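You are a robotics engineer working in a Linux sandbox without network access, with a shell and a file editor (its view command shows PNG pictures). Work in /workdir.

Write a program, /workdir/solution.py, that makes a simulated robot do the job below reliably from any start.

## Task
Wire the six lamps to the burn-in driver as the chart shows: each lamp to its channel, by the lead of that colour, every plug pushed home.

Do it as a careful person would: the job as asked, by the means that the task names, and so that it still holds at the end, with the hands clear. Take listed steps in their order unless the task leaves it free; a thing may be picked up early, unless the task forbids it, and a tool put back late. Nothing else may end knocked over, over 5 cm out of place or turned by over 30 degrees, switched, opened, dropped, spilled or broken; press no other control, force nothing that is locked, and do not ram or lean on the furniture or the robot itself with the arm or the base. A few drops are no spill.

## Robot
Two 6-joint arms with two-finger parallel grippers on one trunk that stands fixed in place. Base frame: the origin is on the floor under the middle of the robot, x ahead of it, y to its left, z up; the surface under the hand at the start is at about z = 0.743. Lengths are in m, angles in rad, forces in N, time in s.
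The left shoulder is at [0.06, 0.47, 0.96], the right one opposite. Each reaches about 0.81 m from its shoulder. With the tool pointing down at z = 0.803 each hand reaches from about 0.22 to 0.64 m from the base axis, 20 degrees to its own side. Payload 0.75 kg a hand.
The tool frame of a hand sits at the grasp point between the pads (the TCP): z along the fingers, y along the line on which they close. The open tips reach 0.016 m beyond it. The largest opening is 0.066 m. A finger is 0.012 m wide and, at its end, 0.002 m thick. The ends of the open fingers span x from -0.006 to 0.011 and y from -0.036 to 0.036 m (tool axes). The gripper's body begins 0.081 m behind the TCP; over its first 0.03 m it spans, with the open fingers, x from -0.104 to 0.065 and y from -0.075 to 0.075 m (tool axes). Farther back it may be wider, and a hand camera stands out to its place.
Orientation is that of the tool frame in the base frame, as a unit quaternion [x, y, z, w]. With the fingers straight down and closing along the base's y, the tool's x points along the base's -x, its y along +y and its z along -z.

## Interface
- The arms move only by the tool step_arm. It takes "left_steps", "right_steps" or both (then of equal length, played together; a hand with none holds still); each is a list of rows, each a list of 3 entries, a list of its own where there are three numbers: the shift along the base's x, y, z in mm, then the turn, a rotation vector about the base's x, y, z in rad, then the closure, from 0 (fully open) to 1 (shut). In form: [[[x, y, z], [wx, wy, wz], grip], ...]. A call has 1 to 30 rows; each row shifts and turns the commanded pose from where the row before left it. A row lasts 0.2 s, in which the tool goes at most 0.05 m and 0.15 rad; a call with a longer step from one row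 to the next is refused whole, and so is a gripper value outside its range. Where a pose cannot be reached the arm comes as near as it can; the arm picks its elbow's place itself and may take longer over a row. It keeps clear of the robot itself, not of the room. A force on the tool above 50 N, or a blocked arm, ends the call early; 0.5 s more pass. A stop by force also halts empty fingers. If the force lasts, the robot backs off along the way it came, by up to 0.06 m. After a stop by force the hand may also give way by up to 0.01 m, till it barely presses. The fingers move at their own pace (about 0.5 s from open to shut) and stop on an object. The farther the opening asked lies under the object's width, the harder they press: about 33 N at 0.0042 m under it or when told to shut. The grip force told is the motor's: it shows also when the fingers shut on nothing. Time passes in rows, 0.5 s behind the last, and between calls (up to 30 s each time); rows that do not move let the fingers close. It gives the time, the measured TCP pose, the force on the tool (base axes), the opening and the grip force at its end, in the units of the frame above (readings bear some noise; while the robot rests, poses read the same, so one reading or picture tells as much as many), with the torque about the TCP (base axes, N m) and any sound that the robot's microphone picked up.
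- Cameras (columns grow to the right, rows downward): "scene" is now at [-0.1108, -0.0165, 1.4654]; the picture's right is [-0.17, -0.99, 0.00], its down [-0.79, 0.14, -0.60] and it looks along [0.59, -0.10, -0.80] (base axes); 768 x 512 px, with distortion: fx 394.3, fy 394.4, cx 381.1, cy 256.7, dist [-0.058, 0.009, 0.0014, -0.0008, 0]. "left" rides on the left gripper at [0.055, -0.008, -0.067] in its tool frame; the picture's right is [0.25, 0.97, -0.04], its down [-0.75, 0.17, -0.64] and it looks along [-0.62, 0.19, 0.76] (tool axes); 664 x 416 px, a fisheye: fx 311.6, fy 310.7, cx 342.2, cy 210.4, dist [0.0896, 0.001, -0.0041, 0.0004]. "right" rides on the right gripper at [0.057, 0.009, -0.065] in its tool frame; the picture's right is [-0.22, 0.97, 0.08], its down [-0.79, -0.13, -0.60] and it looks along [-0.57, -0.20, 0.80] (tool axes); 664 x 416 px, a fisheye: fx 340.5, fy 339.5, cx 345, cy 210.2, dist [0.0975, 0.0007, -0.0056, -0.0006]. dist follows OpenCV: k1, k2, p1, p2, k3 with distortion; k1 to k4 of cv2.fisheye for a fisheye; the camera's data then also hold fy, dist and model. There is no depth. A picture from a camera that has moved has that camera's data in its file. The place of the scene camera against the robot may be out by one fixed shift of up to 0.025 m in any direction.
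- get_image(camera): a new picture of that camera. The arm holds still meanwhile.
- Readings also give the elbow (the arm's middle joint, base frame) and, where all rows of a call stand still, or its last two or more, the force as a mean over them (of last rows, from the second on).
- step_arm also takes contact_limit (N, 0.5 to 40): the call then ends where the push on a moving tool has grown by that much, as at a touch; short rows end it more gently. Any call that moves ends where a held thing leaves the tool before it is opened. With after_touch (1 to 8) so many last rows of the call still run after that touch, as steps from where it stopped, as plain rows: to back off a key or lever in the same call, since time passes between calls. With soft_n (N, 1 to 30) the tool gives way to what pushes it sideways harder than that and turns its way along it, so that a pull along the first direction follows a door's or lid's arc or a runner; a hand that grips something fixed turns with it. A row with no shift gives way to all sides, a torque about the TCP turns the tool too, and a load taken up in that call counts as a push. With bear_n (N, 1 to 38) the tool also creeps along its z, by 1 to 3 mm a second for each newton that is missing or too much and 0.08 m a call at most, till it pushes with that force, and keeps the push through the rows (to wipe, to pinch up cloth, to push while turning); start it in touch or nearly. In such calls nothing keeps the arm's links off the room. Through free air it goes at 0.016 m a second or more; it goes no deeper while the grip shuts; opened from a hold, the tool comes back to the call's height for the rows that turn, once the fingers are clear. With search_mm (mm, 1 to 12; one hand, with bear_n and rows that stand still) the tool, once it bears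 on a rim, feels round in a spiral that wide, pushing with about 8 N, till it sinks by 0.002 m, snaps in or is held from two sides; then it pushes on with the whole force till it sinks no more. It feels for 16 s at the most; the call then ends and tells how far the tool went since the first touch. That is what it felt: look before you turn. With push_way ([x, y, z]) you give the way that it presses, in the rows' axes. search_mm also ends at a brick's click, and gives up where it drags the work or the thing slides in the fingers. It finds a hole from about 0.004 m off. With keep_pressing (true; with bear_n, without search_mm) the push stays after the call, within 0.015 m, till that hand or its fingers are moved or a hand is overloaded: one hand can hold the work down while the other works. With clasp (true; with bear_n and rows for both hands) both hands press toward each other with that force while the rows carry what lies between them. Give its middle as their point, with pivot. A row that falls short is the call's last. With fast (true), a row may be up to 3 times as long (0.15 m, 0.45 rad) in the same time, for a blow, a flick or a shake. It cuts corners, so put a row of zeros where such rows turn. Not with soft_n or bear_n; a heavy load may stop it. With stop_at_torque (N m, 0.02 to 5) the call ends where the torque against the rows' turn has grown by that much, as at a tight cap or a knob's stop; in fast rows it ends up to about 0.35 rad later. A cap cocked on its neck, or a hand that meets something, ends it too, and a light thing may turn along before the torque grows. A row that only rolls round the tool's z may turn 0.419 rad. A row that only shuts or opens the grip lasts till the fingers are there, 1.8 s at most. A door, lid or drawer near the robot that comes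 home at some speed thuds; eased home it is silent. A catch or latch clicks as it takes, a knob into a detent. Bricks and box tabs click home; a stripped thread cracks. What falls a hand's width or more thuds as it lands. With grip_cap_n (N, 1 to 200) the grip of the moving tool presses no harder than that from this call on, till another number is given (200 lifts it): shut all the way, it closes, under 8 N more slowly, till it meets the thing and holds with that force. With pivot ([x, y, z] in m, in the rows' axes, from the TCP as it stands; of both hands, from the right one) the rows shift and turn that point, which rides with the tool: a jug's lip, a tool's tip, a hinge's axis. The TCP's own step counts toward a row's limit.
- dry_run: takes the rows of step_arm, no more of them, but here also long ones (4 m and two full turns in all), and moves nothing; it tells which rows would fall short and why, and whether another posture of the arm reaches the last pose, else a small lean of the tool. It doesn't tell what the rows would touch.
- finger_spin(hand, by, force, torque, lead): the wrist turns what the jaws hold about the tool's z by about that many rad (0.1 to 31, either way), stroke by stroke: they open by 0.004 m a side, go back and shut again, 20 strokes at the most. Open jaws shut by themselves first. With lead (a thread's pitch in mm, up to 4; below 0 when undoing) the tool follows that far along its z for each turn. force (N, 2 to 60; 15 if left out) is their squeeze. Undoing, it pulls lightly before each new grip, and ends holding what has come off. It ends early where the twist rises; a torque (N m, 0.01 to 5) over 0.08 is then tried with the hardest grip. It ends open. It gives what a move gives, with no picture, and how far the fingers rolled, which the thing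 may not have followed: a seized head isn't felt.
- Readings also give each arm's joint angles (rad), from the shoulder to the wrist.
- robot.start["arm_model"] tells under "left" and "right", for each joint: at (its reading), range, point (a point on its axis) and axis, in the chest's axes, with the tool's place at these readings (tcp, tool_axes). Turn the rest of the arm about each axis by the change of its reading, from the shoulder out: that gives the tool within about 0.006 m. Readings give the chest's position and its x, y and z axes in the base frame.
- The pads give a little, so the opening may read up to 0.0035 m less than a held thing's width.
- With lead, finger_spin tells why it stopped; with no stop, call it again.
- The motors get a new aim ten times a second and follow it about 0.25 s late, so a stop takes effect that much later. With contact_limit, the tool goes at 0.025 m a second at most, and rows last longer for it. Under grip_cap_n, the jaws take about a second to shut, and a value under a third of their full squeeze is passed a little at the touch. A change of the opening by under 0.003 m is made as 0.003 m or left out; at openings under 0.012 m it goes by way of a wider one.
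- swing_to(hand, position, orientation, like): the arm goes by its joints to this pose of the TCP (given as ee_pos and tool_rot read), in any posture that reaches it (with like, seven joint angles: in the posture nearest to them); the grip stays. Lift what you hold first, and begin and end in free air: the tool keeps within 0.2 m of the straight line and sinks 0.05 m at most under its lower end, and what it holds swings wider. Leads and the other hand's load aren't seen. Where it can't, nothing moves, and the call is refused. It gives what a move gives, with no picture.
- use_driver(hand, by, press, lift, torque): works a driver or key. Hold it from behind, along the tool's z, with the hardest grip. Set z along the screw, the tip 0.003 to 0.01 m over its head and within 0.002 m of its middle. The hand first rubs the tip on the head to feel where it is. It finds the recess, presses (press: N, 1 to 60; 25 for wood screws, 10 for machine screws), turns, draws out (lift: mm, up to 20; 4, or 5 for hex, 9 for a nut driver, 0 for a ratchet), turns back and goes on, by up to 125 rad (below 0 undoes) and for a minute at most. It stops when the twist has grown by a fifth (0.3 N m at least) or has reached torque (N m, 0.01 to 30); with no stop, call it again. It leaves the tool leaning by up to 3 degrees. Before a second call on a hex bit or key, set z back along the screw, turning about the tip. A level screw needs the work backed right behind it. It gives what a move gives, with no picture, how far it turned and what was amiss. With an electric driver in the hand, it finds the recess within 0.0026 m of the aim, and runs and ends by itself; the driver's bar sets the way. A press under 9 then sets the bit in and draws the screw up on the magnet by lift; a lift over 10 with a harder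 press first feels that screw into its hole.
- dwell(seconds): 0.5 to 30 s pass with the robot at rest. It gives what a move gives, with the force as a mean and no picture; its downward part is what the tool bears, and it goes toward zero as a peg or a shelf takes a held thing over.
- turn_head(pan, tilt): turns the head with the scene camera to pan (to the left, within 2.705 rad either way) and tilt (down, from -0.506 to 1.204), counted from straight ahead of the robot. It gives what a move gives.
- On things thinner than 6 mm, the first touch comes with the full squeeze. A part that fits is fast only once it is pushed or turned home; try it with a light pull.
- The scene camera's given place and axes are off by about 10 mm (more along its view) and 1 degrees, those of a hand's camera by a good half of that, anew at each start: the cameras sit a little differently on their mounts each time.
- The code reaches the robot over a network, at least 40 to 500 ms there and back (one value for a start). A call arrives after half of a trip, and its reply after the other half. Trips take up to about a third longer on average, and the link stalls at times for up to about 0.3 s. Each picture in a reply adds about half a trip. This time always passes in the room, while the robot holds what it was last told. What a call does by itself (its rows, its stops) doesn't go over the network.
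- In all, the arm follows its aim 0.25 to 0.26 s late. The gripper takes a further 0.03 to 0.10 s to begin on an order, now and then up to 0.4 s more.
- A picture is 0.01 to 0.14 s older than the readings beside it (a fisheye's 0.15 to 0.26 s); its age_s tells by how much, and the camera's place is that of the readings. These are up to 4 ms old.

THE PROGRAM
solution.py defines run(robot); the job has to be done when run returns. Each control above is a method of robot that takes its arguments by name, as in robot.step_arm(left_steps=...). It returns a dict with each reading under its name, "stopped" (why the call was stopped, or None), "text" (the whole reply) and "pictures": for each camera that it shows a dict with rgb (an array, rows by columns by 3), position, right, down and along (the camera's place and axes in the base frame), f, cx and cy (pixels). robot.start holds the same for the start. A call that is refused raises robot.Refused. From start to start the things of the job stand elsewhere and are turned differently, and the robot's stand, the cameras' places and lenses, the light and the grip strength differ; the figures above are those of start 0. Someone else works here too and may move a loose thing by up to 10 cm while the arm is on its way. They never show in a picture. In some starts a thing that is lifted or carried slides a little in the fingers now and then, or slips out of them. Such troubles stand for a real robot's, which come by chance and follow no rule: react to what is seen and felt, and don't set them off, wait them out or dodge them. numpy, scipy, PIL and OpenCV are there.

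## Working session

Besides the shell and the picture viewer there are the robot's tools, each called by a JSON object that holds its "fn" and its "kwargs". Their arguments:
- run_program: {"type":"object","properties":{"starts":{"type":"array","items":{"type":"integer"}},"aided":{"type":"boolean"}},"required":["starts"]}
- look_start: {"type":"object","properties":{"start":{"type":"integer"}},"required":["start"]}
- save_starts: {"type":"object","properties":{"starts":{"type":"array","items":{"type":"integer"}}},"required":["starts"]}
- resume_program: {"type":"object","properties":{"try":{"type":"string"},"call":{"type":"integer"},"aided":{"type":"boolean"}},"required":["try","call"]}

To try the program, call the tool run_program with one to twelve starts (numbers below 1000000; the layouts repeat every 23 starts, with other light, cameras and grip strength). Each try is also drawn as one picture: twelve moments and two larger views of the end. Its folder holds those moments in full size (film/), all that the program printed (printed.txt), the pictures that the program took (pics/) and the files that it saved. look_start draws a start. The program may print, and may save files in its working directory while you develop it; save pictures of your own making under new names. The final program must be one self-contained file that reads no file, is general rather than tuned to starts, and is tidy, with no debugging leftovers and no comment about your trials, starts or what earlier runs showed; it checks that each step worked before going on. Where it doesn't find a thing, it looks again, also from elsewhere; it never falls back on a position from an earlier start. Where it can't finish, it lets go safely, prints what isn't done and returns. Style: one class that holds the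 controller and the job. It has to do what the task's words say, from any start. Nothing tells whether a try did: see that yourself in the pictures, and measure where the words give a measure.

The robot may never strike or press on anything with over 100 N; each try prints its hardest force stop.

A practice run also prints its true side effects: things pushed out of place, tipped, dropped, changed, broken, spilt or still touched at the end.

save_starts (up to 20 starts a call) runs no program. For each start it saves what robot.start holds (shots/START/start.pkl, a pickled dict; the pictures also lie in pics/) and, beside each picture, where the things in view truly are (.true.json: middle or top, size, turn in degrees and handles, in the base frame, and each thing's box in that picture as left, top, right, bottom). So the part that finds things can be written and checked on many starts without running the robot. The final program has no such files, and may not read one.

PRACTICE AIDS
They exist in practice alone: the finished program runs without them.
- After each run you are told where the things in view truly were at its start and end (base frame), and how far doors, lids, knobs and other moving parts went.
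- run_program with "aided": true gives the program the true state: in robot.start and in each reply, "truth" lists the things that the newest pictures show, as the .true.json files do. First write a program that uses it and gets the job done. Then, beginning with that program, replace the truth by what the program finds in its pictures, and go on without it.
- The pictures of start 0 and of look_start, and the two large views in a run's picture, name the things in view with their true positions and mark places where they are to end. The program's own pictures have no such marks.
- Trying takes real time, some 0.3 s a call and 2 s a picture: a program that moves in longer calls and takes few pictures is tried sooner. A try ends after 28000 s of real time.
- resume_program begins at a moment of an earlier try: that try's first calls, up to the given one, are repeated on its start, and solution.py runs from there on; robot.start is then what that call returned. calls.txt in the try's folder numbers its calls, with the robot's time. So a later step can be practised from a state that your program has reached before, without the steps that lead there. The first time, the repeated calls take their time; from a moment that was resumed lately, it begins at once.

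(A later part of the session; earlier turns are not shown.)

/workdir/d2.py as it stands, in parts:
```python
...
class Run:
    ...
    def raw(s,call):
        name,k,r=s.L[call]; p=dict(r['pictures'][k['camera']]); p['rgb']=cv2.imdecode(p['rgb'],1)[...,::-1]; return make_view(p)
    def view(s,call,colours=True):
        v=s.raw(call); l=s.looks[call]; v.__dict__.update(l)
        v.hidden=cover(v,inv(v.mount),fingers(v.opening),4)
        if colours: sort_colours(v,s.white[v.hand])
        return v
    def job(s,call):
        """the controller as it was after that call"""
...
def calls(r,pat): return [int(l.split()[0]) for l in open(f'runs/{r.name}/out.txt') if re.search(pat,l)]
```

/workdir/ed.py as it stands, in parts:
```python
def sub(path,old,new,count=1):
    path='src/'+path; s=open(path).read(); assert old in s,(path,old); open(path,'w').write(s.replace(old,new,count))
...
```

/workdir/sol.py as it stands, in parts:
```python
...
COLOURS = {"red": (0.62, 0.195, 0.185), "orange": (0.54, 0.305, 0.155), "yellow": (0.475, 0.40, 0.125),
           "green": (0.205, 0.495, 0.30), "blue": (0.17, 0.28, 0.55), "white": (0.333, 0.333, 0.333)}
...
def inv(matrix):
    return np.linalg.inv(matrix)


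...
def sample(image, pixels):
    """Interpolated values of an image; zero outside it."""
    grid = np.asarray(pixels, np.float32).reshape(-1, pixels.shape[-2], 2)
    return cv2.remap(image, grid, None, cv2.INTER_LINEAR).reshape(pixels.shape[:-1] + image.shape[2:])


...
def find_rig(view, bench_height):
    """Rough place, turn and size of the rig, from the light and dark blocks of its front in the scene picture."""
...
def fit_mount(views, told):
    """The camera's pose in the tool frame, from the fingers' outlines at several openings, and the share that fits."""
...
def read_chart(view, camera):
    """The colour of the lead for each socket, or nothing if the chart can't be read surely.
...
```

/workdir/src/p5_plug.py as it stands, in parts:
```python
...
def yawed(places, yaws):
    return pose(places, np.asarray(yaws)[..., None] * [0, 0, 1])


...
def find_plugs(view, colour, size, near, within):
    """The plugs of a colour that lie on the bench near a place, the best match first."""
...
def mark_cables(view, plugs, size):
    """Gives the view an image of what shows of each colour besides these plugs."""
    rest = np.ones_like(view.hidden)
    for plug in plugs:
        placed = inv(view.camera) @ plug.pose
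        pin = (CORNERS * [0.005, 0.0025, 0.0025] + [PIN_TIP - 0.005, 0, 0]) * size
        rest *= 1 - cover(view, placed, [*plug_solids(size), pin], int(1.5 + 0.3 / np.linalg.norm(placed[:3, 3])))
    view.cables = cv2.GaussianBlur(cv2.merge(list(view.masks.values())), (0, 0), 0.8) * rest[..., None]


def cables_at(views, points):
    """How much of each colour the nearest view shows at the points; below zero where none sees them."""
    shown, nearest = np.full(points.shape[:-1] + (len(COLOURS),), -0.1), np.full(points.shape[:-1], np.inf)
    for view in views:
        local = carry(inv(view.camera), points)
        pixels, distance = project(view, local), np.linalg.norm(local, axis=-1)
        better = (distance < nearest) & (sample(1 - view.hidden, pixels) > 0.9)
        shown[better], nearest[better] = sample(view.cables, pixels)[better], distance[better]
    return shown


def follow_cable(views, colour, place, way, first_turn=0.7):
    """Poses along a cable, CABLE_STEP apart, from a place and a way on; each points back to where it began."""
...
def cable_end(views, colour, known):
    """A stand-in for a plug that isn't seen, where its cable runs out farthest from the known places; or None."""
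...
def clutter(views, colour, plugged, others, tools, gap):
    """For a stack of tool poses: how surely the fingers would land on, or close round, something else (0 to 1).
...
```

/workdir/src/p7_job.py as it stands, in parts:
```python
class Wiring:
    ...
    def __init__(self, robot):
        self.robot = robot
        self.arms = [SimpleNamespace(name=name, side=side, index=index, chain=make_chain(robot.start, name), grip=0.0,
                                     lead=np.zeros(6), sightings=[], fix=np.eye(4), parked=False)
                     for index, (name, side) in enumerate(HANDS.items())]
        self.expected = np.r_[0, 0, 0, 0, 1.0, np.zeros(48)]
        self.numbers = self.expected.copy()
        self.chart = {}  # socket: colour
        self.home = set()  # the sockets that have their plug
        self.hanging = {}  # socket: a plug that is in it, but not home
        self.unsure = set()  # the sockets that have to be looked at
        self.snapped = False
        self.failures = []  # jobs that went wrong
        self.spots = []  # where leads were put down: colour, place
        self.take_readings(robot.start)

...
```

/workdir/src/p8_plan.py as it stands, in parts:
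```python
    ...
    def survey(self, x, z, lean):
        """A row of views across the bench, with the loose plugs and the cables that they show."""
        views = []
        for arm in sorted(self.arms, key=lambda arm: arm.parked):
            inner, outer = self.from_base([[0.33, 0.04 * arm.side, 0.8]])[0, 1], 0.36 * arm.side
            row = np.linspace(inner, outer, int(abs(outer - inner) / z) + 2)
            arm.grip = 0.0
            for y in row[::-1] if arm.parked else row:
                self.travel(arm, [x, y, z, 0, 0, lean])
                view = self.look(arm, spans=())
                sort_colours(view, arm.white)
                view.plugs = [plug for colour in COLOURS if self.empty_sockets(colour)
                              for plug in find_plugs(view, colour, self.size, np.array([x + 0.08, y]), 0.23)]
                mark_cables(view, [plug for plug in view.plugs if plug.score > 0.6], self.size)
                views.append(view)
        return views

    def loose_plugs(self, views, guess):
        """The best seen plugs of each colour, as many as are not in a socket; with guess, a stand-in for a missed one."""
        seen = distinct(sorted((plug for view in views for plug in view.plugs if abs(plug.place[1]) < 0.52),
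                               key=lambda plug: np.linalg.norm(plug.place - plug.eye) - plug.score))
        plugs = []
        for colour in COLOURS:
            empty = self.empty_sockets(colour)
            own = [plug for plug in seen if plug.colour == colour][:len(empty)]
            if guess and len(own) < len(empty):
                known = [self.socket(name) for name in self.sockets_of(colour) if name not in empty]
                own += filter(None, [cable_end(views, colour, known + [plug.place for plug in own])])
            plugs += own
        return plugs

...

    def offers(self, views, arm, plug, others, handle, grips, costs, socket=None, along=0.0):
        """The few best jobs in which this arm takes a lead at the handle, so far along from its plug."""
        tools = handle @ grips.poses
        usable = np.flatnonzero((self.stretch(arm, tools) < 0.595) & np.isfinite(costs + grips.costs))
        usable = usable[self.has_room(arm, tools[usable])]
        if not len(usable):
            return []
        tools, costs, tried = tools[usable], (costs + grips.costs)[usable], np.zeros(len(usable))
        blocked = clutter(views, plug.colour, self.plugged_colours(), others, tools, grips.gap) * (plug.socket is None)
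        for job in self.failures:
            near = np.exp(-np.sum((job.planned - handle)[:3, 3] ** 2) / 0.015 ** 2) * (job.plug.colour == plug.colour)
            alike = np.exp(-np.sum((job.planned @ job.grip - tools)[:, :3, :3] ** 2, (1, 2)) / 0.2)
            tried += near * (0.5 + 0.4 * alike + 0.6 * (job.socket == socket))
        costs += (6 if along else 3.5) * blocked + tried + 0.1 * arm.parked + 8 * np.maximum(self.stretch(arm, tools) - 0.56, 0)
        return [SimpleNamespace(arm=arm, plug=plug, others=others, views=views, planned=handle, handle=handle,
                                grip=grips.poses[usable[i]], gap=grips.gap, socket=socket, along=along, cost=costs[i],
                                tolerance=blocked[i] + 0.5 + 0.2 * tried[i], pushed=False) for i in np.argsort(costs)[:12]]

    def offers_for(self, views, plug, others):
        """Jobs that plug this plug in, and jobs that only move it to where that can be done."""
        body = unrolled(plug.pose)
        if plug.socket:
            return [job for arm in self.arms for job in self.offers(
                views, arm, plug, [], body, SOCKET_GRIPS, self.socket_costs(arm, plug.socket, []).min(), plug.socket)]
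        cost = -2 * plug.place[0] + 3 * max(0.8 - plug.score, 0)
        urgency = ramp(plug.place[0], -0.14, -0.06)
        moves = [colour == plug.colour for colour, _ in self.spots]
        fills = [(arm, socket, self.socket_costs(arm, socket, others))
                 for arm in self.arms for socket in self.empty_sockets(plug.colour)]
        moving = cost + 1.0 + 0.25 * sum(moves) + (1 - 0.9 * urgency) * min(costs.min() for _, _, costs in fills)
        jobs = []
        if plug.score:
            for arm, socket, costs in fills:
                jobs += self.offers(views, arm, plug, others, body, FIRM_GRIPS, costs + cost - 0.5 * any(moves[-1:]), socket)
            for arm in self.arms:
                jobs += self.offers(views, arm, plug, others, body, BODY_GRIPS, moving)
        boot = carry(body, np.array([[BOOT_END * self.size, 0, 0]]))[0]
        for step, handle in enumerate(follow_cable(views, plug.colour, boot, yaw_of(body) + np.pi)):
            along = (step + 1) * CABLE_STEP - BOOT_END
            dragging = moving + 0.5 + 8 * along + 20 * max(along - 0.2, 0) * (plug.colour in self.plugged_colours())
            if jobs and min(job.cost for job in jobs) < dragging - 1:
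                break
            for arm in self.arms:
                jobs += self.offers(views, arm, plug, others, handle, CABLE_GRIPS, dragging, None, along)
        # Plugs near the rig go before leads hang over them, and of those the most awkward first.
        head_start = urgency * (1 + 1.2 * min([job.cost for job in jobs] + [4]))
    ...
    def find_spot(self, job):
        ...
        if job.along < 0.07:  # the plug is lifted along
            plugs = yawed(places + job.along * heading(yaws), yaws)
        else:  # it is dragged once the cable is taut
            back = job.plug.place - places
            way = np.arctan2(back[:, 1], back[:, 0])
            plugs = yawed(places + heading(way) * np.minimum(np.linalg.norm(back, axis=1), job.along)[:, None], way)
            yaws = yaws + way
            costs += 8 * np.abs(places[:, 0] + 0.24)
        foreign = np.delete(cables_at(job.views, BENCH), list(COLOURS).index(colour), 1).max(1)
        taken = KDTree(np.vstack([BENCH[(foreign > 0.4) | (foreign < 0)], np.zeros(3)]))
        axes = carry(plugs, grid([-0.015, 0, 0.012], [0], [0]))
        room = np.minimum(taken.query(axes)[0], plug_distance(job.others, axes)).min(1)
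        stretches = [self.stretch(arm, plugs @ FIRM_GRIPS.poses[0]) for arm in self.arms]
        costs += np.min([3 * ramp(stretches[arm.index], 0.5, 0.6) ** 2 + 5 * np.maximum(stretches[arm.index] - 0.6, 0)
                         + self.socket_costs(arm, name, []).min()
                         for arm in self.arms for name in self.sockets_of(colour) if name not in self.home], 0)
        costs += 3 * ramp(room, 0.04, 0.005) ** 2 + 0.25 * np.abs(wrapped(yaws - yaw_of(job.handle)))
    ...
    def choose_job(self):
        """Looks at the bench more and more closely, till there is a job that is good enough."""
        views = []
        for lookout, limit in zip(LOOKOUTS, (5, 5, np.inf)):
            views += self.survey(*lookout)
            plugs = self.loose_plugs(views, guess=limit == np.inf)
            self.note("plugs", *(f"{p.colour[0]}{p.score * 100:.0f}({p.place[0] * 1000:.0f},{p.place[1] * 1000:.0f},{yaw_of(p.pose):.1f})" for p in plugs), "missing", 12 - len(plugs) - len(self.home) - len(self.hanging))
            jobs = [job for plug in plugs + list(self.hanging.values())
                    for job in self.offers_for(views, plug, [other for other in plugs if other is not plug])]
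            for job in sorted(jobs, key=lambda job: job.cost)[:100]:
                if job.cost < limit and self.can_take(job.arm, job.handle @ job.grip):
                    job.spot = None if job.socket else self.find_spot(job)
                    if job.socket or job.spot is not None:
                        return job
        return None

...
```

```bash
cd /workdir && cat src/p3_rig.py src/p4_arm.py src/p6_chart.py && cat rec.py && cat d2.py && cat lg.py && cat ed.py
```

```text
# ---------------------------------------------------------------- the rig

def glyph_loops(name):
    return [np.array([corner.split(",") for corner in loop.split()], float) * 1e-4 for loop in GLYPHS[name].split("/")]


def along_line(corners, spacing):
    """Evenly spaced points of a polyline, and the normals to their left."""
    run = np.r_[0, np.cumsum(np.linalg.norm(np.diff(corners, axis=0), axis=1))]
    at = np.arange(spacing / 2, run[-1], spacing)
    before, points, after = (np.stack([np.interp(at + d, run, c) for c in corners.T], 1) for d in (-7e-4, 0, 7e-4))
    straight = np.linalg.norm(after - before, axis=1) > 0.00133
    return points[straight], (unit(after - before)[:, ::-1] * [-1, 1])[straight]


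def rig_outline():
    """Edge points on the rig's front, with normals that point to the lighter side."""
    parts = []
    angles = np.arange(16) * np.pi / 8
    ring = np.stack([np.cos(angles), np.sin(angles)], 1)
    for name, y in SOCKETS.items():
        for loop in glyph_loops(name):
            points, normals = along_line(np.vstack([loop, loop[:1]]), 0.0015)
            parts.append((points + [-y, SOCKET_HEIGHT], normals * (1 if name.isdigit() else -1), "label"))
        parts.append((ring * (0.003 if name.isdigit() else 0.0034) + [-y, SOCKET_HEIGHT], ring, "socket"))
    for low, high, top, shade in BOXES:
        foot, normals = along_line(np.array([[0.005 - high, FOOT], [-0.005 - low, FOOT]]), 0.003)
        parts.append((foot, normals * shade, "foot"))
        if shade < 0:
            points, normals = along_line(np.array([[-low, 0.01], [-low, top], [-high, top], [-high, 0.01]]), 0.005)
            parts.append((points, -normals, "rim"))
    points, normals = (np.vstack([part[i] for part in parts]) @ [[0, -1, 0], [0, 0, 1]] for i in (0, 1))
    return SimpleNamespace(points=points, normals=normals, kinds=np.concatenate([[k] * len(p) for p, _, k in parts]))


RIG = rig_outline()


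def sized(points, size):
    """Points of the rig for a size, or a stack of sizes: each box grows about its own place on the bench."""
    y = points[..., 1:2]
    places = (np.abs(y) > 0.15) * (np.sign(y) * [0, SOCKETS["B"], 0] + [-0.02, 0, 0])
    return places + np.asarray(size)[..., None, None] * (points - places)


def front_pattern(size):
    """The rig's front as a picture of 1 mm pixels, with the rig frame's origin in column 420 and row 115."""
    def fill(shade, *loops):
        loops = [sized(np.c_[np.zeros(len(loop)), loop], size)[:, 1:] for loop in loops]
        cv2.fillPoly(pattern, [np.int32(np.round([420, 115] - 1000 * loop)) for loop in loops], shade)

    pattern = np.full((135, 840), 0.3, np.float32)
    for low, high, top, shade in BOXES:
        fill(1, [[low, FOOT], [high, FOOT], [high, top + 0.013 + 0.02 * (shade < 0)], [low, top + 0.013 + 0.02 * (shade < 0)]])
        fill(max(shade, 0.1), [[low, FOOT], [high, FOOT], [high, top], [low, top]])
    for name, y in SOCKETS.items():
        fill(float(name.isdigit()), *(loop * [-1, 1] + [y, SOCKET_HEIGHT] for loop in glyph_loops(name)))
        if name.isalpha():
            fill(0.1, [[y - 0.018, 0.085], [y + 0.018, 0.085], [y + 0.018, 0.14], [y - 0.018, 0.14]])
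    return pattern


def find_rig(view, bench_height):
    """Rough place, turn and size of the rig, from the light and dark blocks of its front in the scene picture."""
    step = 0.004

    def matches(yaws, sizes, zooms):
        patterns = [(size, zoom, cv2.resize(front_pattern(size), None, fx=zoom / 4, fy=zoom / 4,
                                            interpolation=cv2.INTER_AREA)) for size in sizes for zoom in zooms]
        for yaw in yaws:
            plane = pose([0.57, 0.1, bench_height], [0, 0, yaw])
            flat = sample(view.rgb.min(2), plane_pixels(view, inv(plane) @ view.told, [0, 0.85, 0.26],
                                                        [0, -step, 0], [0, 0, -step], (425, 110)))
            for size, zoom, pattern in patterns:
                _, score, _, (column, row) = cv2.minMaxLoc(cv2.matchTemplate(flat, pattern, cv2.TM_CCOEFF_NORMED))
                foot = [0, 0.85 - (column - 0.5) * step - 0.42 * zoom, 0.26 - (row - 0.5) * step - 0.115 * zoom]
                yield score, yaw, size, zoom, tuple(carry(plane, np.array([foot]))[0])

    _, yaw, _, zoom, _ = max(matches(np.arange(-0.42, 0.43, 0.02), [0.95, 1.05], np.arange(0.8, 1.22, 0.03)))
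    near = np.linspace(-1, 1, 9)
    score, yaw, size, _, foot = max(matches(yaw + 0.03 * near, np.arange(0.86, 1.15, 0.01), zoom + 0.04 * near))
    eye = view.told[:3, 3]
    return score, np.r_[eye + (foot - eye) * (bench_height - eye[2]) / (foot[2] - eye[2]), yaw, size]


def face_edges(view, camera, size):
    """The rig's edge points that this camera should see well: their indices, pixels and normals in the picture."""
    points = sized(RIG.points, size)
    local = carry(inv(camera), points)
    pixels = project(view, local)
    fineness = -camera[0, 3] / np.sum(local ** 2, 1) * view.focal[0] / 1000
    good = in_picture(view, pixels, 6) & (fineness > 0.55) & (sample(view.hidden, pixels) < 0.5)
    ahead = project(view, carry(inv(camera), points + 1e-4 * np.cross(RIG.normals, [1, 0, 0])))
    lighter = project(view, carry(inv(camera), points + 1e-4 * RIG.normals))
    normals = unit(ahead - pixels)[:, ::-1] * [1, -1]
    normals *= np.sign(np.sum(normals * (lighter - pixels), 1))[:, None]
    return np.flatnonzero(good), pixels[good], normals[good]


def search_face(view, camera, size, span):
    """The camera pose within about span of the given one under which the rig's edges fit the picture best."""
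    index, _, _ = face_edges(view, camera, size)
    if len(index) < 30:
        return camera
    points, normals = sized(RIG.points[index], size), RIG.normals[index]
    middle = np.array([0, np.median(points[:, 1]), SOCKET_HEIGHT])
    step = max(0.0008, span / 25)
    margin = int(span / step) + 1
    corner = np.array([0, points[:, 1].max(), points[:, 2].max()])
    cells = np.round((corner - points)[:, 1:] / step).astype(int)
    pattern = np.zeros((cells[:, 1].max() + 1, cells[:, 0].max() + 1, 2), np.float32)
    np.add.at(pattern, (cells[:, 1], cells[:, 0]), -normals[:, 1:])
    grid = (pattern.shape[1] + 2 * margin, pattern.shape[0] + 2 * margin)
    corner += [0, margin * step, margin * step]

    def match(trial):
        flat = sample(view.grey, plane_pixels(view, trial, corner, [0, -step, 0], [0, 0, -step], grid))
        flat = cv2.GaussianBlur(flat, (0, 0), 0.9)
        slope = np.stack([cv2.Sobel(flat, cv2.CV_32F, 1, 0), cv2.Sobel(flat, cv2.CV_32F, 0, 1)], -1)
        slope /= np.sqrt(np.sum(slope ** 2, -1, keepdims=True) + 30 ** 2)
        _, score, _, at = cv2.minMaxLoc(cv2.matchTemplate(slope, pattern, cv2.TM_CCORR))
        return score, pose([0, (at[0] - margin) * step, (at[1] - margin) * step]) @ trial

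    def varied(depth, roll, yaw):
        return pose(middle, [roll, 0, yaw]) @ pose(depth * unit(camera[:3, 3] - middle) - middle) @ camera

    wide = span > 0.02
    trials = [match(varied(depth * span, roll, yaw)) for depth in np.linspace(-0.7, 0.7, 7 if wide else 3)
              for roll in (np.linspace(-0.12, 0.12, 9) if wide else [0]) for yaw in ((-0.06, 0, 0.06) if wide else [0])]
    return max(trials, key=lambda trial: trial[0])[1]


def locate_camera(view, guess, size, span):
    """The pose of a hand camera in the rig frame and the rig's size, with their covariance; None if it isn't seen."""
    spread = np.r_[[span / 3] * 3, [1.5 * span] * 3, span / 3]
    x = np.r_[to_six(inv(guess) @ search_face(view, guess, size, span)), 0]
    for reach in (8, 6, 6, 4, 3, 2, 1.5) if span > 0.02 else (4, 3, 2, 1.5):
        index, pixels, normals = face_edges(view, guess @ from_six(x), size + x[6])
        if len(index) < 30:
            return None
        offsets, steepness = find_edges(view.grey, pixels, normals, reach)
        labels = RIG.kinds[index] == "label"
        seen = steepness > np.where(labels, 9, 3)
        points, normals, kinds = RIG.points[index][seen], normals[seen], RIG.kinds[index][seen]
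        found = pixels[seen] + offsets[seen, None] * normals
        noise = np.select([kinds == "foot", kinds == "rim"], [0.6, 1.0], 0.3) * reach / 1.5

        def residuals(xs):
            return edge_errors(view, inv(guess @ from_six(xs)), sized(points, size + xs[:, 6]), found, normals) / noise

        x, information, rest = solve(residuals, x, spread)
    marks = np.sum((kinds == "label") & (np.abs(rest) < 2.5))
    if marks < max(18, 0.65 * labels.sum()):
        return None
    return SimpleNamespace(camera=guess @ from_six(x), size=size + x[6], doubt=inv(information / 4 + np.eye(7)),
                           marks=marks, share=marks / labels.sum())


def find_white(views, size):
    """The colour of the lamp boxes' white fronts in these views."""
    points = sized(np.array([[0, side * y, 0.022] for side in (1, -1) for y in np.linspace(0.18, 0.37, 30)]), size)
    samples = [np.ones((1, 3))]
    for view in views:
        pixels = project(view, carry(inv(view.camera), points))
        samples.append(sample(view.rgb, pixels)[sample(1 - view.hidden, pixels) > 0.9] + 1)
    samples = np.vstack(samples)
    return np.median(samples / samples[:, 1:2], 0)


# ---------------------------------------------------------------- the arms

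JOINTS = [0, 1, 3, 4, 5, 6]


def make_chain(start, hand):
    """The joint axes and the tool's pose of one arm in the base frame."""
    model = start["arm_model"][hand]
    chest = pose(start["chest position"], Rotation.from_matrix(np.array(start["chest axes"], float).T).as_rotvec())
    tool = pose(model["tcp"], Rotation.from_matrix(np.array(model["tool_axes"], float).T).as_rotvec())
    return SimpleNamespace(at=np.array(model["at"])[JOINTS], limits=np.array(model["range"])[JOINTS], tool=chest @ tool,
                           points=carry(chest, np.array(model["point"])[JOINTS]),
                           axes=unit(np.array(model["axis"])[JOINTS]) @ chest[:3, :3].T)


def link_moves(chain, joints):
    """How each link has moved from the chain's reference posture."""
    turns = pose(turn=chain.axes * (joints - chain.at)[..., None])
    turns[..., :3, 3] = chain.points - (turns[..., :3, :3] @ chain.points[..., None])[..., 0]
    for i in range(1, 6):
        turns[..., i, :, :] = turns[..., i - 1, :, :] @ turns[..., i, :, :]
    return turns


def forward(chain, joints):
    return link_moves(chain, joints)[..., 5, :, :] @ chain.tool


def gravity_levers(chain, joints):
    """For each joint, the lever of the hand's weight about it."""
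    moves = link_moves(chain, joints)
    points = (moves[..., :3, :3] @ chain.points[..., None])[..., 0] + moves[..., :3, 3]
    axes = (moves[..., :3, :3] @ chain.axes[..., None])[..., 0]
    return -np.cross(axes, points[..., 5:, :] - points)[..., 2]


def inverse(model, target, joints):
    """Joint angles near the given ones at which model(joints) is the target, or None."""
    joints = np.array(joints, float)
    probes = np.vstack([np.zeros(6), 1e-5 * np.eye(6)])
    for _ in range(40):
        errors = to_six(inv(target) @ model(joints + probes)) * [1, 1, 1, 0.2, 0.2, 0.2]
        if np.abs(errors[0]).max() < 1e-5:
            return joints
        slopes = (errors[1:] - errors[0]) / 1e-5
        step = np.linalg.solve(slopes @ slopes.T + 1e-6 * np.eye(6), slopes @ errors[0])
        joints -= step * min(1, 0.4 / np.abs(step).max())
    return None


def stance_pose(stance):
    """The tool's pose for a stance: the pinch point, the way the plug would point, the hand's roll and its lean."""
    stance = np.asarray(stance, float)
    turn = Rotation.from_euler("ZXY", stance[..., 3:] * [1, 1, -1] + [0, 0, np.pi])
    return pose(stance[..., :3], turn.as_rotvec()) @ pose(-PINCH)


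def raised(stance, height):
    return np.asarray(stance, float) + [0, 0, height, 0, 0, 0]


def wrapped(angle):
    return (angle + np.pi) % (2 * np.pi) - np.pi


def closure(opening):
    return float(np.clip(1 - opening / 0.066, 0, 1))


def fingers(opening, parts=(FINGER_END, FINGER_BULK)):
    return [(part + [0, opening / 2, 0]) * [1, side, 1] for side in (1, -1) for part in parts]


def hand_points(mount):
    """Points all over the hand, with its fingers at the working gap."""
    between = [((part[:, None] + part) / 2)[np.triu_indices(len(part))] for part in fingers(GAP)]
    return np.vstack([*between, HAND_BODY, carry(mount, CAMERA_BODY)])


def meets_deck(points):
    return np.any((points[..., 0] < DECK_FRONT) & (points[..., 2] < DECK_TOP), -1)


def fit_mount(views, told):
    """The camera's pose in the tool frame, from the fingers' outlines at several openings, and the share that fits."""
    def outline(view, mount, above):
        parts = [silhouette(view, inv(mount), end) for end in fingers(view.opening, [FINGER_END])]
        points, pixels, normals = (np.vstack(part) for part in zip(*parts))
        keep = (points[:, 2] > above) & in_picture(view, pixels, 12)
        return points[keep], pixels[keep], normals[keep]

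    shifts = np.mgrid[-14:15, -14:15, -22:23:2].reshape(3, -1).T / 1000
    scores = 0
    for view in views:
        points, _, normals = outline(view, told, -0.005)
        smooth = cv2.GaussianBlur(view.rgb[..., 1], (0, 0), 2)
        slope = np.stack([cv2.Sobel(smooth, cv2.CV_32F, 1, 0), cv2.Sobel(smooth, cv2.CV_32F, 0, 1)], -1)
        slope /= np.sqrt(np.sum(slope ** 2, -1, keepdims=True) + 400)
        rise = np.sum(sample(slope, project(view, carry(inv(told), points) - shifts[:, None])) * normals, -1)
        scores = scores + np.mean(np.maximum(rise, 0) ** 3, 1)
    x = np.r_[shifts[np.argmax(scores)], 0, 0, 0]
    for reach in (8, 5, 3, 2, 2):
        edges = []
        for view in views:
            points, pixels, normals = outline(view, told @ from_six(x), -0.022)
            offsets, steepness = find_edges(cv2.GaussianBlur(view.rgb[..., 1], (0, 0), 0.7), pixels, normals, reach)
            seen = steepness > 4
            edges.append((view, points[seen], (pixels + offsets[:, None] * normals)[seen], normals[seen]))

        def residuals(xs):
            return np.hstack([edge_errors(view, inv(told @ from_six(xs)), *rest) for view, *rest in edges]) * 2 / reach

        x, _, rest = solve(residuals, x, [0.004, 0.004, 0.007, 0.007, 0.007, 0.007], soft=0.7)
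    mount = told @ from_six(x)
    return mount, np.sum(np.abs(rest) < 0.7) / sum(len(outline(view, mount, -0.022)[0]) for view in views)


# ---------------------------------------------------------------- the chart

def glyph_pattern(name):
    """A letter or digit, 18 pixels high and dark, in the middle of a light picture."""
    loops = glyph_loops(name)
    low, high = np.vstack(loops).min(0), np.vstack(loops).max(0)
    pattern = np.ones((184, 184), np.float32)
    cv2.fillPoly(pattern, [np.int32(92 + (loop - (low + high) / 2) * [144, -144] / (high - low)[1]) for loop in loops], 0)
    return cv2.GaussianBlur(cv2.resize(pattern, (23, 23), interpolation=cv2.INTER_AREA), (0, 0), 0.8)


def read_chart(view, camera):
    """The colour of the lead for each socket, or nothing if the chart can't be read surely.

    The chart stands behind the driver. Each of its six columns has a lamp's letter, a bar and a channel's digit.
    """
    columns, digit_row = np.int32(np.round(26.8 * np.arange(6))), 56
    names = sorted(SOCKETS, key=str.isdigit)
    patterns = [glyph_pattern(name) for name in names]

    def best_place(step, tilt):
        right, down = step * np.array([[0, -1, tilt], [0, -tilt, -1]])
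        flat = sample(view.rgb, plane_pixels(view, camera, [0.13, 0.35, 0.46], right, down, (380, 220)))
        fits = np.dstack([cv2.matchTemplate(flat.mean(2), pattern, cv2.TM_CCOEFF_NORMED) for pattern in patterns])
        pairs = fits[:-digit_row, :, :6].max(2) + fits[digit_row:, :, 6:].max(2)
        _, score, _, (left, top) = cv2.minMaxLoc(sum(pairs[:, at:at - columns[-1] - 1] for at in columns))
        return score, cv2.dilate(fits, np.ones((5, 5)))[top:, left:], flat[top + 11:, left + 11:]

    trials = (best_place(*trial) for trial in grid(np.arange(0.0017, 0.00235, 0.00004), [-0.025, 0, 0.025]))
    _, fits, flat = max(trials, key=lambda trial: trial[0])
    strip = cv2.blur(flat, (3, 20))[digit_row // 2] + 1
    bars = strip[columns] / strip[columns + 11]
    tints = np.linalg.norm((bars / bars.sum(1, keepdims=True))[:, None] - list(COLOURS.values()), axis=2)
    picks = []
    for scores in (fits[0, columns, :6], fits[digit_row, columns, 6:], 1 - 2 * tints):
        column, pick = linear_sum_assignment(-scores)
        if scores[column, pick].min() < 0.65:
            return {}
        picks.append(pick)
    return {names[index]: list(COLOURS)[colour] for lamp, channel, colour in zip(*picks) for index in (lamp, 6 + channel)}


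import pickle as _pk, sys as _sys, time as _time, traceback as _tb, re as _re
np.set_printoptions(linewidth=200, formatter={'float': lambda x: '%.1f' % x})
_out = open('out.txt', 'w')
def say(*a): print(*a, file=_out, flush=True)
class Recorder:
    def __init__(s, robot):
        s.r = robot; s.start = robot.start; s.Refused = robot.Refused; s.f = open('rec.pkl', 'wb'); s.n = 0
        _pk.dump(('start', {}, robot.start), s.f)
    def __getattr__(s, name):
        def call(**k):
            r = getattr(s.r, name)(**k); s.n += 1
            q = dict(r); q['pictures'] = {c: dict(p, rgb=cv2.imencode('.jpg', np.asarray(p['rgb'])[..., ::-1], [cv2.IMWRITE_JPEG_QUALITY, 97, cv2.IMWRITE_JPEG_SAMPLING_FACTOR, cv2.IMWRITE_JPEG_SAMPLING_FACTOR_444])[1]) for c, p in r['pictures'].items()}
            _pk.dump((name, k, q), s.f); s.f.flush()
            extra = [l for l in r['text'].split('\n') if not l.startswith(('left_', 'right_', 'chest', 'head', 'clock', 'left joints', 'right joints', 'taken', 'stops so far', 'heard: snap'))]
            if extra: say(s.n, '   CALL', *extra)
            return r
        return call
class Dev(Wiring):
    looks = open('looks.pkl', 'wb')
    def note(s, *a): say(s.robot.n, *a)
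    def look(s, arm, *a, **k):
        v = super().look(arm, *a, **k); v.call = s.robot.n
        _pk.dump(dict(call=v.call, hand=arm.name, camera=v.camera, mount=arm.mount, opening=arm.opening, white=getattr(arm, 'white', None), numbers=s.numbers, sighting=v.sighting, home=set(s.home), joints=arm.joints), s.looks); s.looks.flush()
        return v
    def record(s, job):
        s.note("JOB", job.arm.name, job.plug.colour, job.socket, round(job.along, 3), round(job.cost, 2), round(job.tolerance, 2), (s.stance(job.arm, job.handle @ job.grip) * 1000).astype(int), job.spot is not None and (s.stance(job.arm, job.spot)[[0, 1, 3]] * 1000).astype(int))
        P = grid(np.arange(0.02, -0.38, -0.001), np.arange(0.5, -0.5, -0.001), [0.003]).reshape(400, 1000, 3)
        im = np.zeros((400, 1000, 3), np.uint8); best = np.full((400, 1000), np.inf)
        for v in job.views:
            loc = carry(inv(v.camera), P); px = project(v, loc); d = np.linalg.norm(loc, axis=-1); b = (d < best) & (sample(1 - v.hidden, px) > .9)
            im[b] = sample(v.rgb, px)[b][:, ::-1]; best[b] = d[b]
        f = lambda p: (int((0.5 - p[1]) * 1000), int((0.02 - p[0]) * 1000))
        for p in job.others + [job.plug]: cv2.circle(im, f(carry(p.pose, np.array([[.026, 0, 0]]))[0]), 2, (0, 0, 0), -1)
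        for T, col in ((job.handle @ job.grip, (255, 0, 255)), (getattr(job, 'spot', None), (255, 255, 0))):
            if T is not None:
                for sd in (1, -1): cv2.line(im, *map(f, carry(T, np.array([[-.002, sd * .012, .014], [.01, sd * .012, .014]]))), col, 2)
                cv2.circle(im, f((T @ job.arm.mount)[:3, 3]), 4, col, 1)
        cv2.putText(im, '%d %s %s %s' % (s.robot.n, job.arm.name, job.plug.colour, job.socket), (5, 390), 0, .6, (255, 255, 255), 1)
        cv2.imwrite('job%04d.jpg' % s.robot.n, im)
def run(robot):
    t = _time.time()
    d = Dev(Recorder(robot))
    try: d.run()
    except Exception: say(_tb.format_exc())
    d.note("END", sorted(set(SOCKETS) - d.home), len(d.failures), len(d.spots))
    say('real', round(_time.time() - t), 'cpu', round(_time.process_time()))
from sol import *
import pickle,json,time,sys,glob,re
np.set_printoptions(precision=1,suppress=True,linewidth=200)
def u8(rgb,g=1): return np.ascontiguousarray((255*(np.clip(rgb,0,255)/255)**g).astype(np.uint8)[...,::-1])
def stream(path):
    f=open(path,'rb'); out=[]
    while True:
        try: out.append(pickle.load(f))
        except (EOFError,pickle.UnpicklingError): return out
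def toolpose(s,h): return pose(s[h+'_ee_pos'],Rotation.from_quat(s[h+'_tool_rot']).as_rotvec())
class Fake:
    def __init__(s,start): s.start=start
class Run:
    def __init__(s,name):
        s.name=name; s.L=stream(f'runs/{name}/rec.pkl'); s.looks={l['call']:l for l in stream(f'runs/{name}/looks.pkl')}
        s.white={}; s.mount={}
        for l in s.looks.values():
            s.mount[l['hand']]=l['mount']
            if l['white'] is not None: s.white[l['hand']]=l['white']
        s.numbers=l['numbers']; s.size=s.numbers[4]
    def raw(s,call):
        name,k,r=s.L[call]; p=dict(r['pictures'][k['camera']]); p['rgb']=cv2.imdecode(p['rgb'],1)[...,::-1]; return make_view(p)
    def view(s,call,colours=True):
        v=s.raw(call); l=s.looks[call]; v.__dict__.update(l)
        v.hidden=cover(v,inv(v.mount),fingers(v.opening),4)
        if colours: sort_colours(v,s.white[v.hand])
        return v
    def job(s,call):
        """the controller as it was after that call"""
        j=Wiring(Fake(s.L[0][2])); j.note=print
        n=max(i for i in range(call+1) if 'left_ee_pos' in s.L[i][2]); j.take_readings(s.L[n][2])
        l=s.looks[max(c for c in s.looks if c<=call)]; j.numbers=l['numbers']; j.home=set(l['home'])
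        j.chart=dict(zip("ABCDEF235164", ["red", "blue", "yellow", "green", "white", "orange"] * 2))
        for a in j.arms:
            a.mount=s.mount[a.name]; a.points=hand_points(a.mount); a.white=s.white[a.name]; a.parked=a.name!=l['hand']
        for a in j.arms: j.learn_reach(a)
        return j
def flip(im): return np.ascontiguousarray(im[::-1,::-1])
def tile(ims,cols,path='v/a.png',k=1):
    h=max(i.shape[0] for i in ims); w=max(i.shape[1] for i in ims)
    ims=[cv2.copyMakeBorder(np.uint8(i),0,h-i.shape[0],0,w-i.shape[1],cv2.BORDER_CONSTANT) for i in ims]
    ims+= [0*ims[0]]*(-len(ims)%cols)
    im=np.vstack([np.hstack(ims[i:i+cols]) for i in range(0,len(ims),cols)])
    cv2.imwrite(path,cv2.resize(im,None,fx=k,fy=k,interpolation=cv2.INTER_AREA if k<1 else cv2.INTER_CUBIC))
def shot(r,c,g=1):
    v=r.raw(c); im=u8(v.rgb,g); im=flip(im) if c in r.looks else im
    cv2.putText(im,str(c),(5,20),0,.7,(255,255,255),2); return im
def mosaic(views,z=0.003):
    P = grid(np.arange(0.02, -0.42, -0.001), np.arange(0.5, -0.5, -0.001), [z]).reshape(440, 1000, 3)
    im = np.zeros((440, 1000, 3), np.uint8); best = np.full((440, 1000), np.inf)
    for v in views:
        loc = carry(inv(v.camera), P); px = project(v, loc); d = np.linalg.norm(loc, axis=-1); b = (d < best) & (sample(1 - v.hidden, px) > .9)
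        im[b] = sample(v.rgb, px)[b][:, ::-1]; best[b] = d[b]
    return im
if __name__=='__main__':
    r=Run(sys.argv[1]); cs=[int(a) for a in sys.argv[4:]]
    tile([shot(r,c) for c in cs],int(sys.argv[2]),k=float(sys.argv[3]))
PAL=np.float32([[0,0,255],[0,140,255],[0,255,255],[0,220,0],[255,80,0],[255,255,255]])
def labels(v): return flip(np.uint8(np.clip(np.dstack([v.masks[c] for c in COLOURS])@PAL,0,255)*(1-v.hidden[...,None])+60*v.hidden[...,None]))
def around(r,c,P,w=60,k=3,g=0.7):
    v=r.view(c,False); p=project(v,carry(inv(v.camera),np.array([P],float)))[0]
    im=flip(cv2.resize(cv2.getRectSubPix(u8(v.rgb,g),(2*w,2*w),tuple(map(float,p))),None,fx=k,fy=k,interpolation=cv2.INTER_CUBIC))
    cv2.putText(im,str(c),(5,20),0,.7,(255,255,255),2); return im
def calls(r,pat): return [int(l.split()[0]) for l in open(f'runs/{r.name}/out.txt') if re.search(pat,l)]
import sys,re,glob
# compact one-line-per-job view; -f: only troubled jobs
only='-f' in sys.argv
for pat in [a for a in sys.argv[1:] if a[0]!='-']:
  for f in sorted(glob.glob(f'runs/{pat}/out.txt')):
    print('==',f.split('/')[1]); cur=None; out=[]; miss=''
    for l in open(f):
        t=l.split()
        if len(t)<2: continue
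        k=t[1]; br=re.findall(r'\[([^\]]*)\]',l); v=[b.split() for b in br]
        if k=='plugs': miss+=t[-1]
        elif k=='JOB':
            cur=[f"{t[0]} {t[2][0]} {t[3]} {t[4][0]} a{t[5]} c{t[6]} t{t[7]} ({v[0][0]},{v[0][1]},{v[0][3]})"+(f">({v[1][0]},{v[1][1]})" if len(v)>1 else '')+(' MISS'+miss if miss!='0' else '')]; out.append(cur); miss=''
        elif cur is None:
            if k not in('mount','sightings') or not only: print(l.strip()[:150])
        elif k=='refit':
            if float(t[2])<0.7 or float(t[3])<0: cur.append(f'refit{t[2]}/{t[3]}')
        elif k=='blocked':
            b=min(map(float,v[0]))
            if b>0.3: cur.append(f'blk{b}')
        elif k=='shut': cur.append('s%.1f'%(1000*float(t[2])))
        elif k=='held':
            if max(float(t[2]),float(t[3]))<0.5 or float(t[3])>float(t[2])+.1 or float(v[0][2])>3.5: cur.append(f'held{t[2]}/{t[3]}[{v[0][0]},{v[0][2]},{v[0][5]}]{t[-1]}')
        elif k=='pin': cur.append(f'pin[{",".join(v[0])}]r{t[-3]}/{t[-1]}')
        elif k=='push': cur.append(f'{t[3]}/{t[4]}'+('*' if t[5]=='True' else ''))
        elif k=='seat': cur.append(f'seat{t[2]}/{t[3]}')
        elif k=='inspect':
            if abs(float(v[0][0]))>1.5 or float(t[3])<0.5 or t[-1]!='True' or not any(c.startswith('i') for c in cur[1:]): cur.append(f'i{t[2]}:{t[3]}[{v[0][0]},{v[0][2]}]'+('' if t[-1]=='True' else 'blind'))
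        elif k=='AGAIN': cur.append(f'AGAIN[{",".join(v[0])}]')
        elif k=='CALL': cur.append(t[0]+(':STOP' if 'stopped' in l else ':REACH' if 'reach' in l else ':'+' '.join(t[2:])[:40].upper()))
        elif k=='FAILED': cur.append('FAILED')
        else: out.append([l.strip()[:150],'END'])
    for c in out:
        s=' '.join(c)
        if not only or re.search('[A-Z]{3}',s): print(s.removesuffix(' END'))
def sub(path,old,new,count=1):
    path='src/'+path; s=open(path).read(); assert old in s,(path,old); open(path,'w').write(s.replace(old,new,count))
def cut(path,start,end,new):
    path='src/'+path; s=open(path).read(); a=s.index(start); b=s.index(end,a) if end else len(s); open(path,'w').write(s[:a]+new+s[b:])
```

```bash
cd /workdir && cp -r src src_014 && python3 - <<'E'
from ed import *
sub('p5_plug.py',"""    view.cables = cv2.GaussianBlur(cv2.merge(list(view.masks.values())), (0, 0), 0.8) * rest[..., None]
""","""    view.cables = np.uint8(255 * cv2.GaussianBlur(cv2.merge(list(view.masks.values())), (0, 0), 0.8) * rest[..., None])
""")
sub('p5_plug.py',"sample(view.cables, pixels)[better], distance[better]","sample(view.cables, pixels)[better] / 255, distance[better]")
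f='p8_plan.py'
sub(f,'''        """A row of views across the bench, with the loose plugs and the cables that they show."""
        views = []
''','''        """Adds a row of views across the bench, with the loose plugs and the cables that they show."""
''')
sub(f,'''                views.append(view)
        return views

    def loose_plugs(self, views, guess):''','''                del view.rgb, view.grey, view.masks, view.lights
                self.views.append(view)

    def loose_plugs(self, guess):''')
sub(f,"for view in views for plug in view.plugs","for view in self.views for plug in view.plugs")
sub(f,"cable_end(views,","cable_end(self.views,")
sub(f,"def offers(self, views, arm,","def offers(self, arm,")
sub(f,"clutter(views, plug.colour","clutter(self.views, plug.colour")
sub(f,"others=others, views=views, planned","others=others, planned")
sub(f,"def offers_for(self, views, plug","def offers_for(self, plug")
sub(f,"                views, arm, plug, [], body","                arm, plug, [], body")
sub(f,"self.offers(views, ","self.offers(",9)
sub(f,"follow_cable(views,","follow_cable(self.views,")
sub(f,"cables_at(job.views,","cables_at(self.views,")
sub(f,'''        views = []
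        for lookout''','''        self.views = []
        for lookout''')
sub(f,"views += self.survey(*lookout)","self.survey(*lookout)")
sub(f,"self.loose_plugs(views, guess","self.loose_plugs(guess")
sub(f,"self.offers_for(views, plug","self.offers_for(plug")
sub('p7_job.py',"        self.failures = []","        self.views = []  # of the bench as it is now\n        self.failures = []")
E
grep -n "views" src/p8_plan.py
python3 - <<'E'
s=open('/workdir/rec.py').read()
s=s.replace("v.call = s.robot.n\n","v.call = s.robot.n; v.small = np.uint8(v.rgb)\n").replace("for v in job.views:","for v in s.views:").replace("sample(v.rgb, px)","sample(v.small, px)")
s=s.replace("'cpu', round(_time.process_time()))","'cpu', round(_time.process_time()), 'MB', __import__('resource').getrusage(0).ru_maxrss // 1024)")
open('/workdir/rec.py','w').write(s)
E
sh build.sh; cat > t40.py <<'E'
from d2 import *
import resource,tracemalloc
def mb(): return resource.getrusage(0).ru_maxrss//1024
print('base',mb())
r=Run('014_start47'); print('run',mb())
tracemalloc.start()
def peak(name,f):
    tracemalloc.reset_peak(); b=tracemalloc.get_traced_memory()[0]; t=time.time(); o=f(); print(name,(tracemalloc.get_traced_memory()[1]-b)//2**20,'MB',round(time.time()-t,2)); return o
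imgs=[i for i,(n,k,_) in enumerate(r.L) if n=='get_image']
v=r.raw(imgs[0]); s,rig=peak('find_rig',lambda:find_rig(v,0.743)); peak('chart',lambda:read_chart(v,inv(yawed(rig[:3],rig[3]))@v.told))
vs=[r.raw(i) for i in imgs[1:4]]
for v,o in zip(vs,(0.016,0.038,0.066)): v.opening=o
peak('mount',lambda:fit_mount(vs,r.mount['right']))
c=calls(r,'JOB')[0]; j=r.job(c)
cs=[k for k in r.looks if k<=c][-7:]
def sv():
    for k in cs:
        v=r.view(k); v.plugs=[p for col in COLOURS for p in find_plugs(v,col,j.size,v.camera[:2,3]+[0.08,0],0.23)]; mark_cables(v,v.plugs,j.size); del v.rgb,v.grey,v.masks,v.lights; j.views.append(v)
j.survey=lambda *a: peak('survey',sv)
peak('choose',j.choose_job)
print(mb())
E
export OMP_NUM_THREADS=1 OPENBLAS_NUM_THREADS=1; python3 t40.py; free -m
```

```text
14:        """Adds a row of views across the bench, with the loose plugs and the cables that they show."""
27:                self.views.append(view)
31:        seen = distinct(sorted((plug for view in self.views for plug in view.plugs if abs(plug.place[1]) < 0.52),
39:                own += filter(None, [cable_end(self.views, colour, known + [plug.place for plug in own])])
106:        blocked = clutter(self.views, plug.colour, self.plugged_colours(), others, tools, grips.gap) * (plug.socket is None)
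135:        for step, handle in enumerate(follow_cable(self.views, plug.colour, boot, yaw_of(body) + np.pi)):
163:        foreign = np.delete(cables_at(self.views, BENCH), list(COLOURS).index(colour), 1).max(1)
185:        self.views = []
base 92
run 124
find_rig 15 MB 3.5
chart 15 MB 1.54
mount 270 MB 0.58
survey 73 MB 8.98
plugs r99(-154,-15,-1.7) r81(-15,-18,-1.7) o93(-273,-279,1.3) o87(-199,-184,1.6) y74(-208,137,-1.5) y58(-184,138,-1.6) g94(-216,80,0.7) g95(-270,87,1.1) b99(-249,173,-1.5) b97(-280,168,-1.7) w93(-128,-115,2.0) w95(-64,-72,2.0) missing 0
choose 73 MB 10.81
437
               total        used        free      shared  buff/cache   available
Mem:            3983         359        3490          13         358        3624
Swap:              0           0           0
```

```bash
cd /workdir && python3 lg.py '014_start*' | grep -E "^==| white " | cut -c1-330
```

```text
== 014_start46
52 r white N a0.298 c-1.37 t0.5 (-48,-442,-559)>(-245,48) s2.5
78 r white E a0.0 c-0.89 t0.5 (-69,-163,-592) refit0.62/0.12 s11.7 held-0.12/0.36[4.9,7.5,972.3]0.0117 iE:0.08[-4.2,-2.7] FAILED
275 r white E a0.0 c-0.02 t0.5 (-125,-119,-685) s12.4 held0.07/0.36[5.9,-2.7,293.7]0.0123 iE:0.08[-3.5,-2.7] FAILED
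302 r white E a0.0 c-0.06 t0.5 (-174,-36,-164) s11.7 pin[-0.5,0.8,-1.0]r0.0/0.421 0.7/12 1.9/24 2.9/26 3.9/28 6.1/33 8.6/40* seat8.7/42 iE:0.6[-0.4,-0.1]
== 014_start47
82 l white N a0.0 c-1.2 t0.5 (-63,-73,-1147)>(-175,-73) s12.4
151 r white E a0.0 c-0.24 t0.5 (-138,-99,1428) s12.2 pin[-0.3,0.2,-1.0]r0.0/0.493 0.4/24 2.4/16 4.7/20 8.1/29* seat8.7/38 iE:0.6[-0.3,-0.1]
191 r white 6 a0.0 c0.35 t0.5 (-176,-100,1825) s12.2 held0.77/0.89[-10.0,7.7,333.2]0.0122 i6:0.0[2.0,0.0] FAILED
221 r white 6 a0.0 c0.3 t0.5 (-155,-134,645) s12.2 pin[0.0,2.0,-0.2]r0.5/0.524 1.1/9 3.2/26 5.2/16 7.4/32 9.3/44* i6:0.94[-0.1,0.0]
== 014_start48
54 r white N a0.105 c-1.6 t0.5 (-54,-258,1154)>(-257,-47) MISS1 s2.4
108 r white E a0.0 c-1.22 t0.5 (-57,-128,670) MISS1 s12.5 held0.37/0.49[-2.6,-2.7,285.8]0.0122 pin[0.1,-0.5,-0.1]r0.0/0.543 0.3/10 0.2/33 0.4/39 0.4/23 0.5/50 AGAIN[0.3,-0.6,1.3] pin[0.4,0.2,-0.7]r0.0/0.541 0.4/27 0.6/17 0.7/40 0.8/33 1.2/19 AGAIN[0.7,-0.4,-0.8] pin[0.3,0.2,-0.9]r0.0/0.54 1.8/30 2.6/35 5.1/21 6.7/44 153:STOP 6.6
484 l white 6 a0.0 c0.59 t0.5 (-157,-50,1095) s12.2 pin[-0.2,-0.8,-0.0]r-0.5/0.533 1.8/25 3.8/30 5.6/38 8.6/14* seat9.7/40 i6:0.66[0.3,0.0]
525 r white E a0.0 c0.53 t0.5 (-128,-13,1245) s12.2 held0.07/0.37[-3.3,-4.2,316.6]0.0122 AGAIN[-0.0,1.1,-1.7] held0.15/0.32[-4.0,8.5,1149.2]0.0122 iE:0.08[-3.3,-2.7] FAILED
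609 r white E a0.0 c0.73 t0.5 (-187,-42,1416) s12.2 pin[0.3,0.6,-0.5]r0.0/0.521 1.2/24 2.5/28 5.2/9 7.5/22 9.4/29* seat10.0/48 iE:0.59[-0.3,-0.1]
== 014_start49
52 r white N a0.0 c-1.39 t0.5 (-64,-70,1480)>(-170,-83) refit0.6/-0.06 refit0.57/-0.13 s13.0
115 r white N a0.0 c-0.49 t0.5 (-80,-106,-767)>(-211,-35) s11.5
443 r white E a0.0 c1.26 t0.5 (-189,-63,-1352) MISS1 refit0.59/0.14 FAILED
466 l white N a0.0 c2.31 t0.5 (-230,-87,-2228)>(-259,-119) MISS1 s11.5
492 r white E a0.0 c0.11 t0.5 (-235,-99,-1529) MISS1 s12.1 held0.09/0.63[-2.2,-2.2,428.7]0.0119 held0.61/0.84[2.5,-2.2,410.7]0.0115 pin[1.0,-0.7,0.8]r0.0/0.43 1.3/24 2.3/24 2.7/29 4.9/29 5.7/33 6.8/32 7.0/36 10.0/39* seat10.3/39 iE:0.58[-0.4,-0.1]
534 r white 6 a0.0 c0.25 t0.5 (-122,-102,3174) MISS1 s11.5 pin[0.7,1.3,-0.3]r0.2/0.517 2.1/22 4.2/31 5.4/35 7.4/38 10.0/34* 559:STOP seat9.9/6 i6:0.99[0.1,-0.0]
== 014_start50
54 r white N a0.266 c-1.75 t0.5 (-55,-354,-314)>(-330,-420) s2.5
== 014_start51
54 r white N a0.0 c-1.44 t0.5 (-21,-162,476)>(-170,-143) s12.9
== 014_start52
54 l white N a0.0 c-0.99 t0.5 (-69,-23,-1319)>(-163,-72) 62:STOP FAILED
79 l white N a0.034 c-1.06 t0.5 (-60,-51,-1132)>(-185,-71) s2.2
== 014_start53
92 r white E a0.0 c-0.6 t0.5 (-86,-174,1060) s11.7 pin[-0.0,1.2,-1.0]r0.0/0.401 1.0/12 2.2/25 4.2/29 8.4/26* seat8.7/38 iE:0.8[-0.6,-0.1]
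130 r white 6 a0.0 c0.11 t0.5 (-127,-142,1009) s10.9 pin[-0.3,0.6,-1.1]r0.0/0.522 0.3/27 0.7/30 3.3/22 5.7/35 6.5/39 151:STOP 6.2/9 AGAIN[6.2,-0.1,-0.2] pin[0.1,1.1,-0.1]r0.0/0.521 0.8/29 2.6/18 4.1/17 6.0/39 6.7/39 7.2/35 164:STOP 7.1/10* i6:1.0[-3.5,-0.1] FAILED
448 r white 6 a0.0 c0.9 t0.5 (-19,-93,32) s10.9 pin[4.7,-0.2,-0.3]r0.0/0.519 4.9/23 5.0/19 5.1/27 5.4/26 6.4/23 6.4/35 6.5/37 6.5/39 6.6/43 i6:1.0[-4.5,-0.1] FAILED
== 014_start54
78 r white N a0.138 c-1.63 t0.5 (-53,-163,1140)>(-282,-263) s2.3
103 l white 6 a0.0 c-0.15 t0.5 (-111,-26,1246) FAILED
166 r white E a0.0 c0.01 t0.5 (-157,-207,173) blk0.8 FAILED
183 l white 6 a0.0 c0.64 t0.78 (-110,-27,1245) s10.9 pin[0.1,-0.4,0.0]r-0.1/0.519
== 014_start55
83 r white E a0.0 c-0.29 t0.5 (-105,-125,1627) s12.0
== 014_start56
52 r white N a0.121 c-1.57 t0.5 (-51,-205,1036)>(-233,-359) s2.3
157 r white E a0.0 c-0.12 t0.5 (-127,-316,-247) s11.2 pin[0.1,0.7,-1.5]r0.0/0.521 1.6/24 3.6/28 4.9/24 8.3/28* seat9.6/41 iE:0.63[-0.7,-0.1]
195 l white 6 a0.0 c0.45 t0.5 (-155,-203,869) blk0.5 FAILED
430 r white N a0.041 c1.72 t0.5 (-137,-129,1308)>(-209,-155) s2.5
455 l white 6 a0.0 c0.03 t0.5 (-183,-133,1189) s11.2 pin[-0.1,-1.2,-0.2]r-0.3/0.518 0.7/26 2.9/11 4.4/23 7.4/29* seat8.7/40 i6:0.97[-0.0,-0.0]
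== 014_start57
54 r white N a0.194 c-1.7 t0.5 (-49,-291,908)>(-233,-251) s2.4
118 r white E a0.0 c-0.88 t0.5 (-70,-155,516) s12.8 held0.44/0.55[-3.3,-1.3,150.8]0.0124 iE:0.07[-2.9,-2.6] FAILED
149 r white E a0.0 c-0.21 t0.5 (-120,-127,1047) s12.2 held0.42/0.54[-3.4,-1.7,148.6]0.012 iE:0.05[-2.6,-5.2] FAILED
181 r white E a0.0 c-0.06 t0.5 (-172,-317,-425) s12.0 pin[1.6,0.3,-0.6]r0.0/0.442 4.3/20 5.6/26 8.2/13 8.8/34 9.0/34 10.5/41 12.5/46* iE:0.64[-0.4,-0.2]
```

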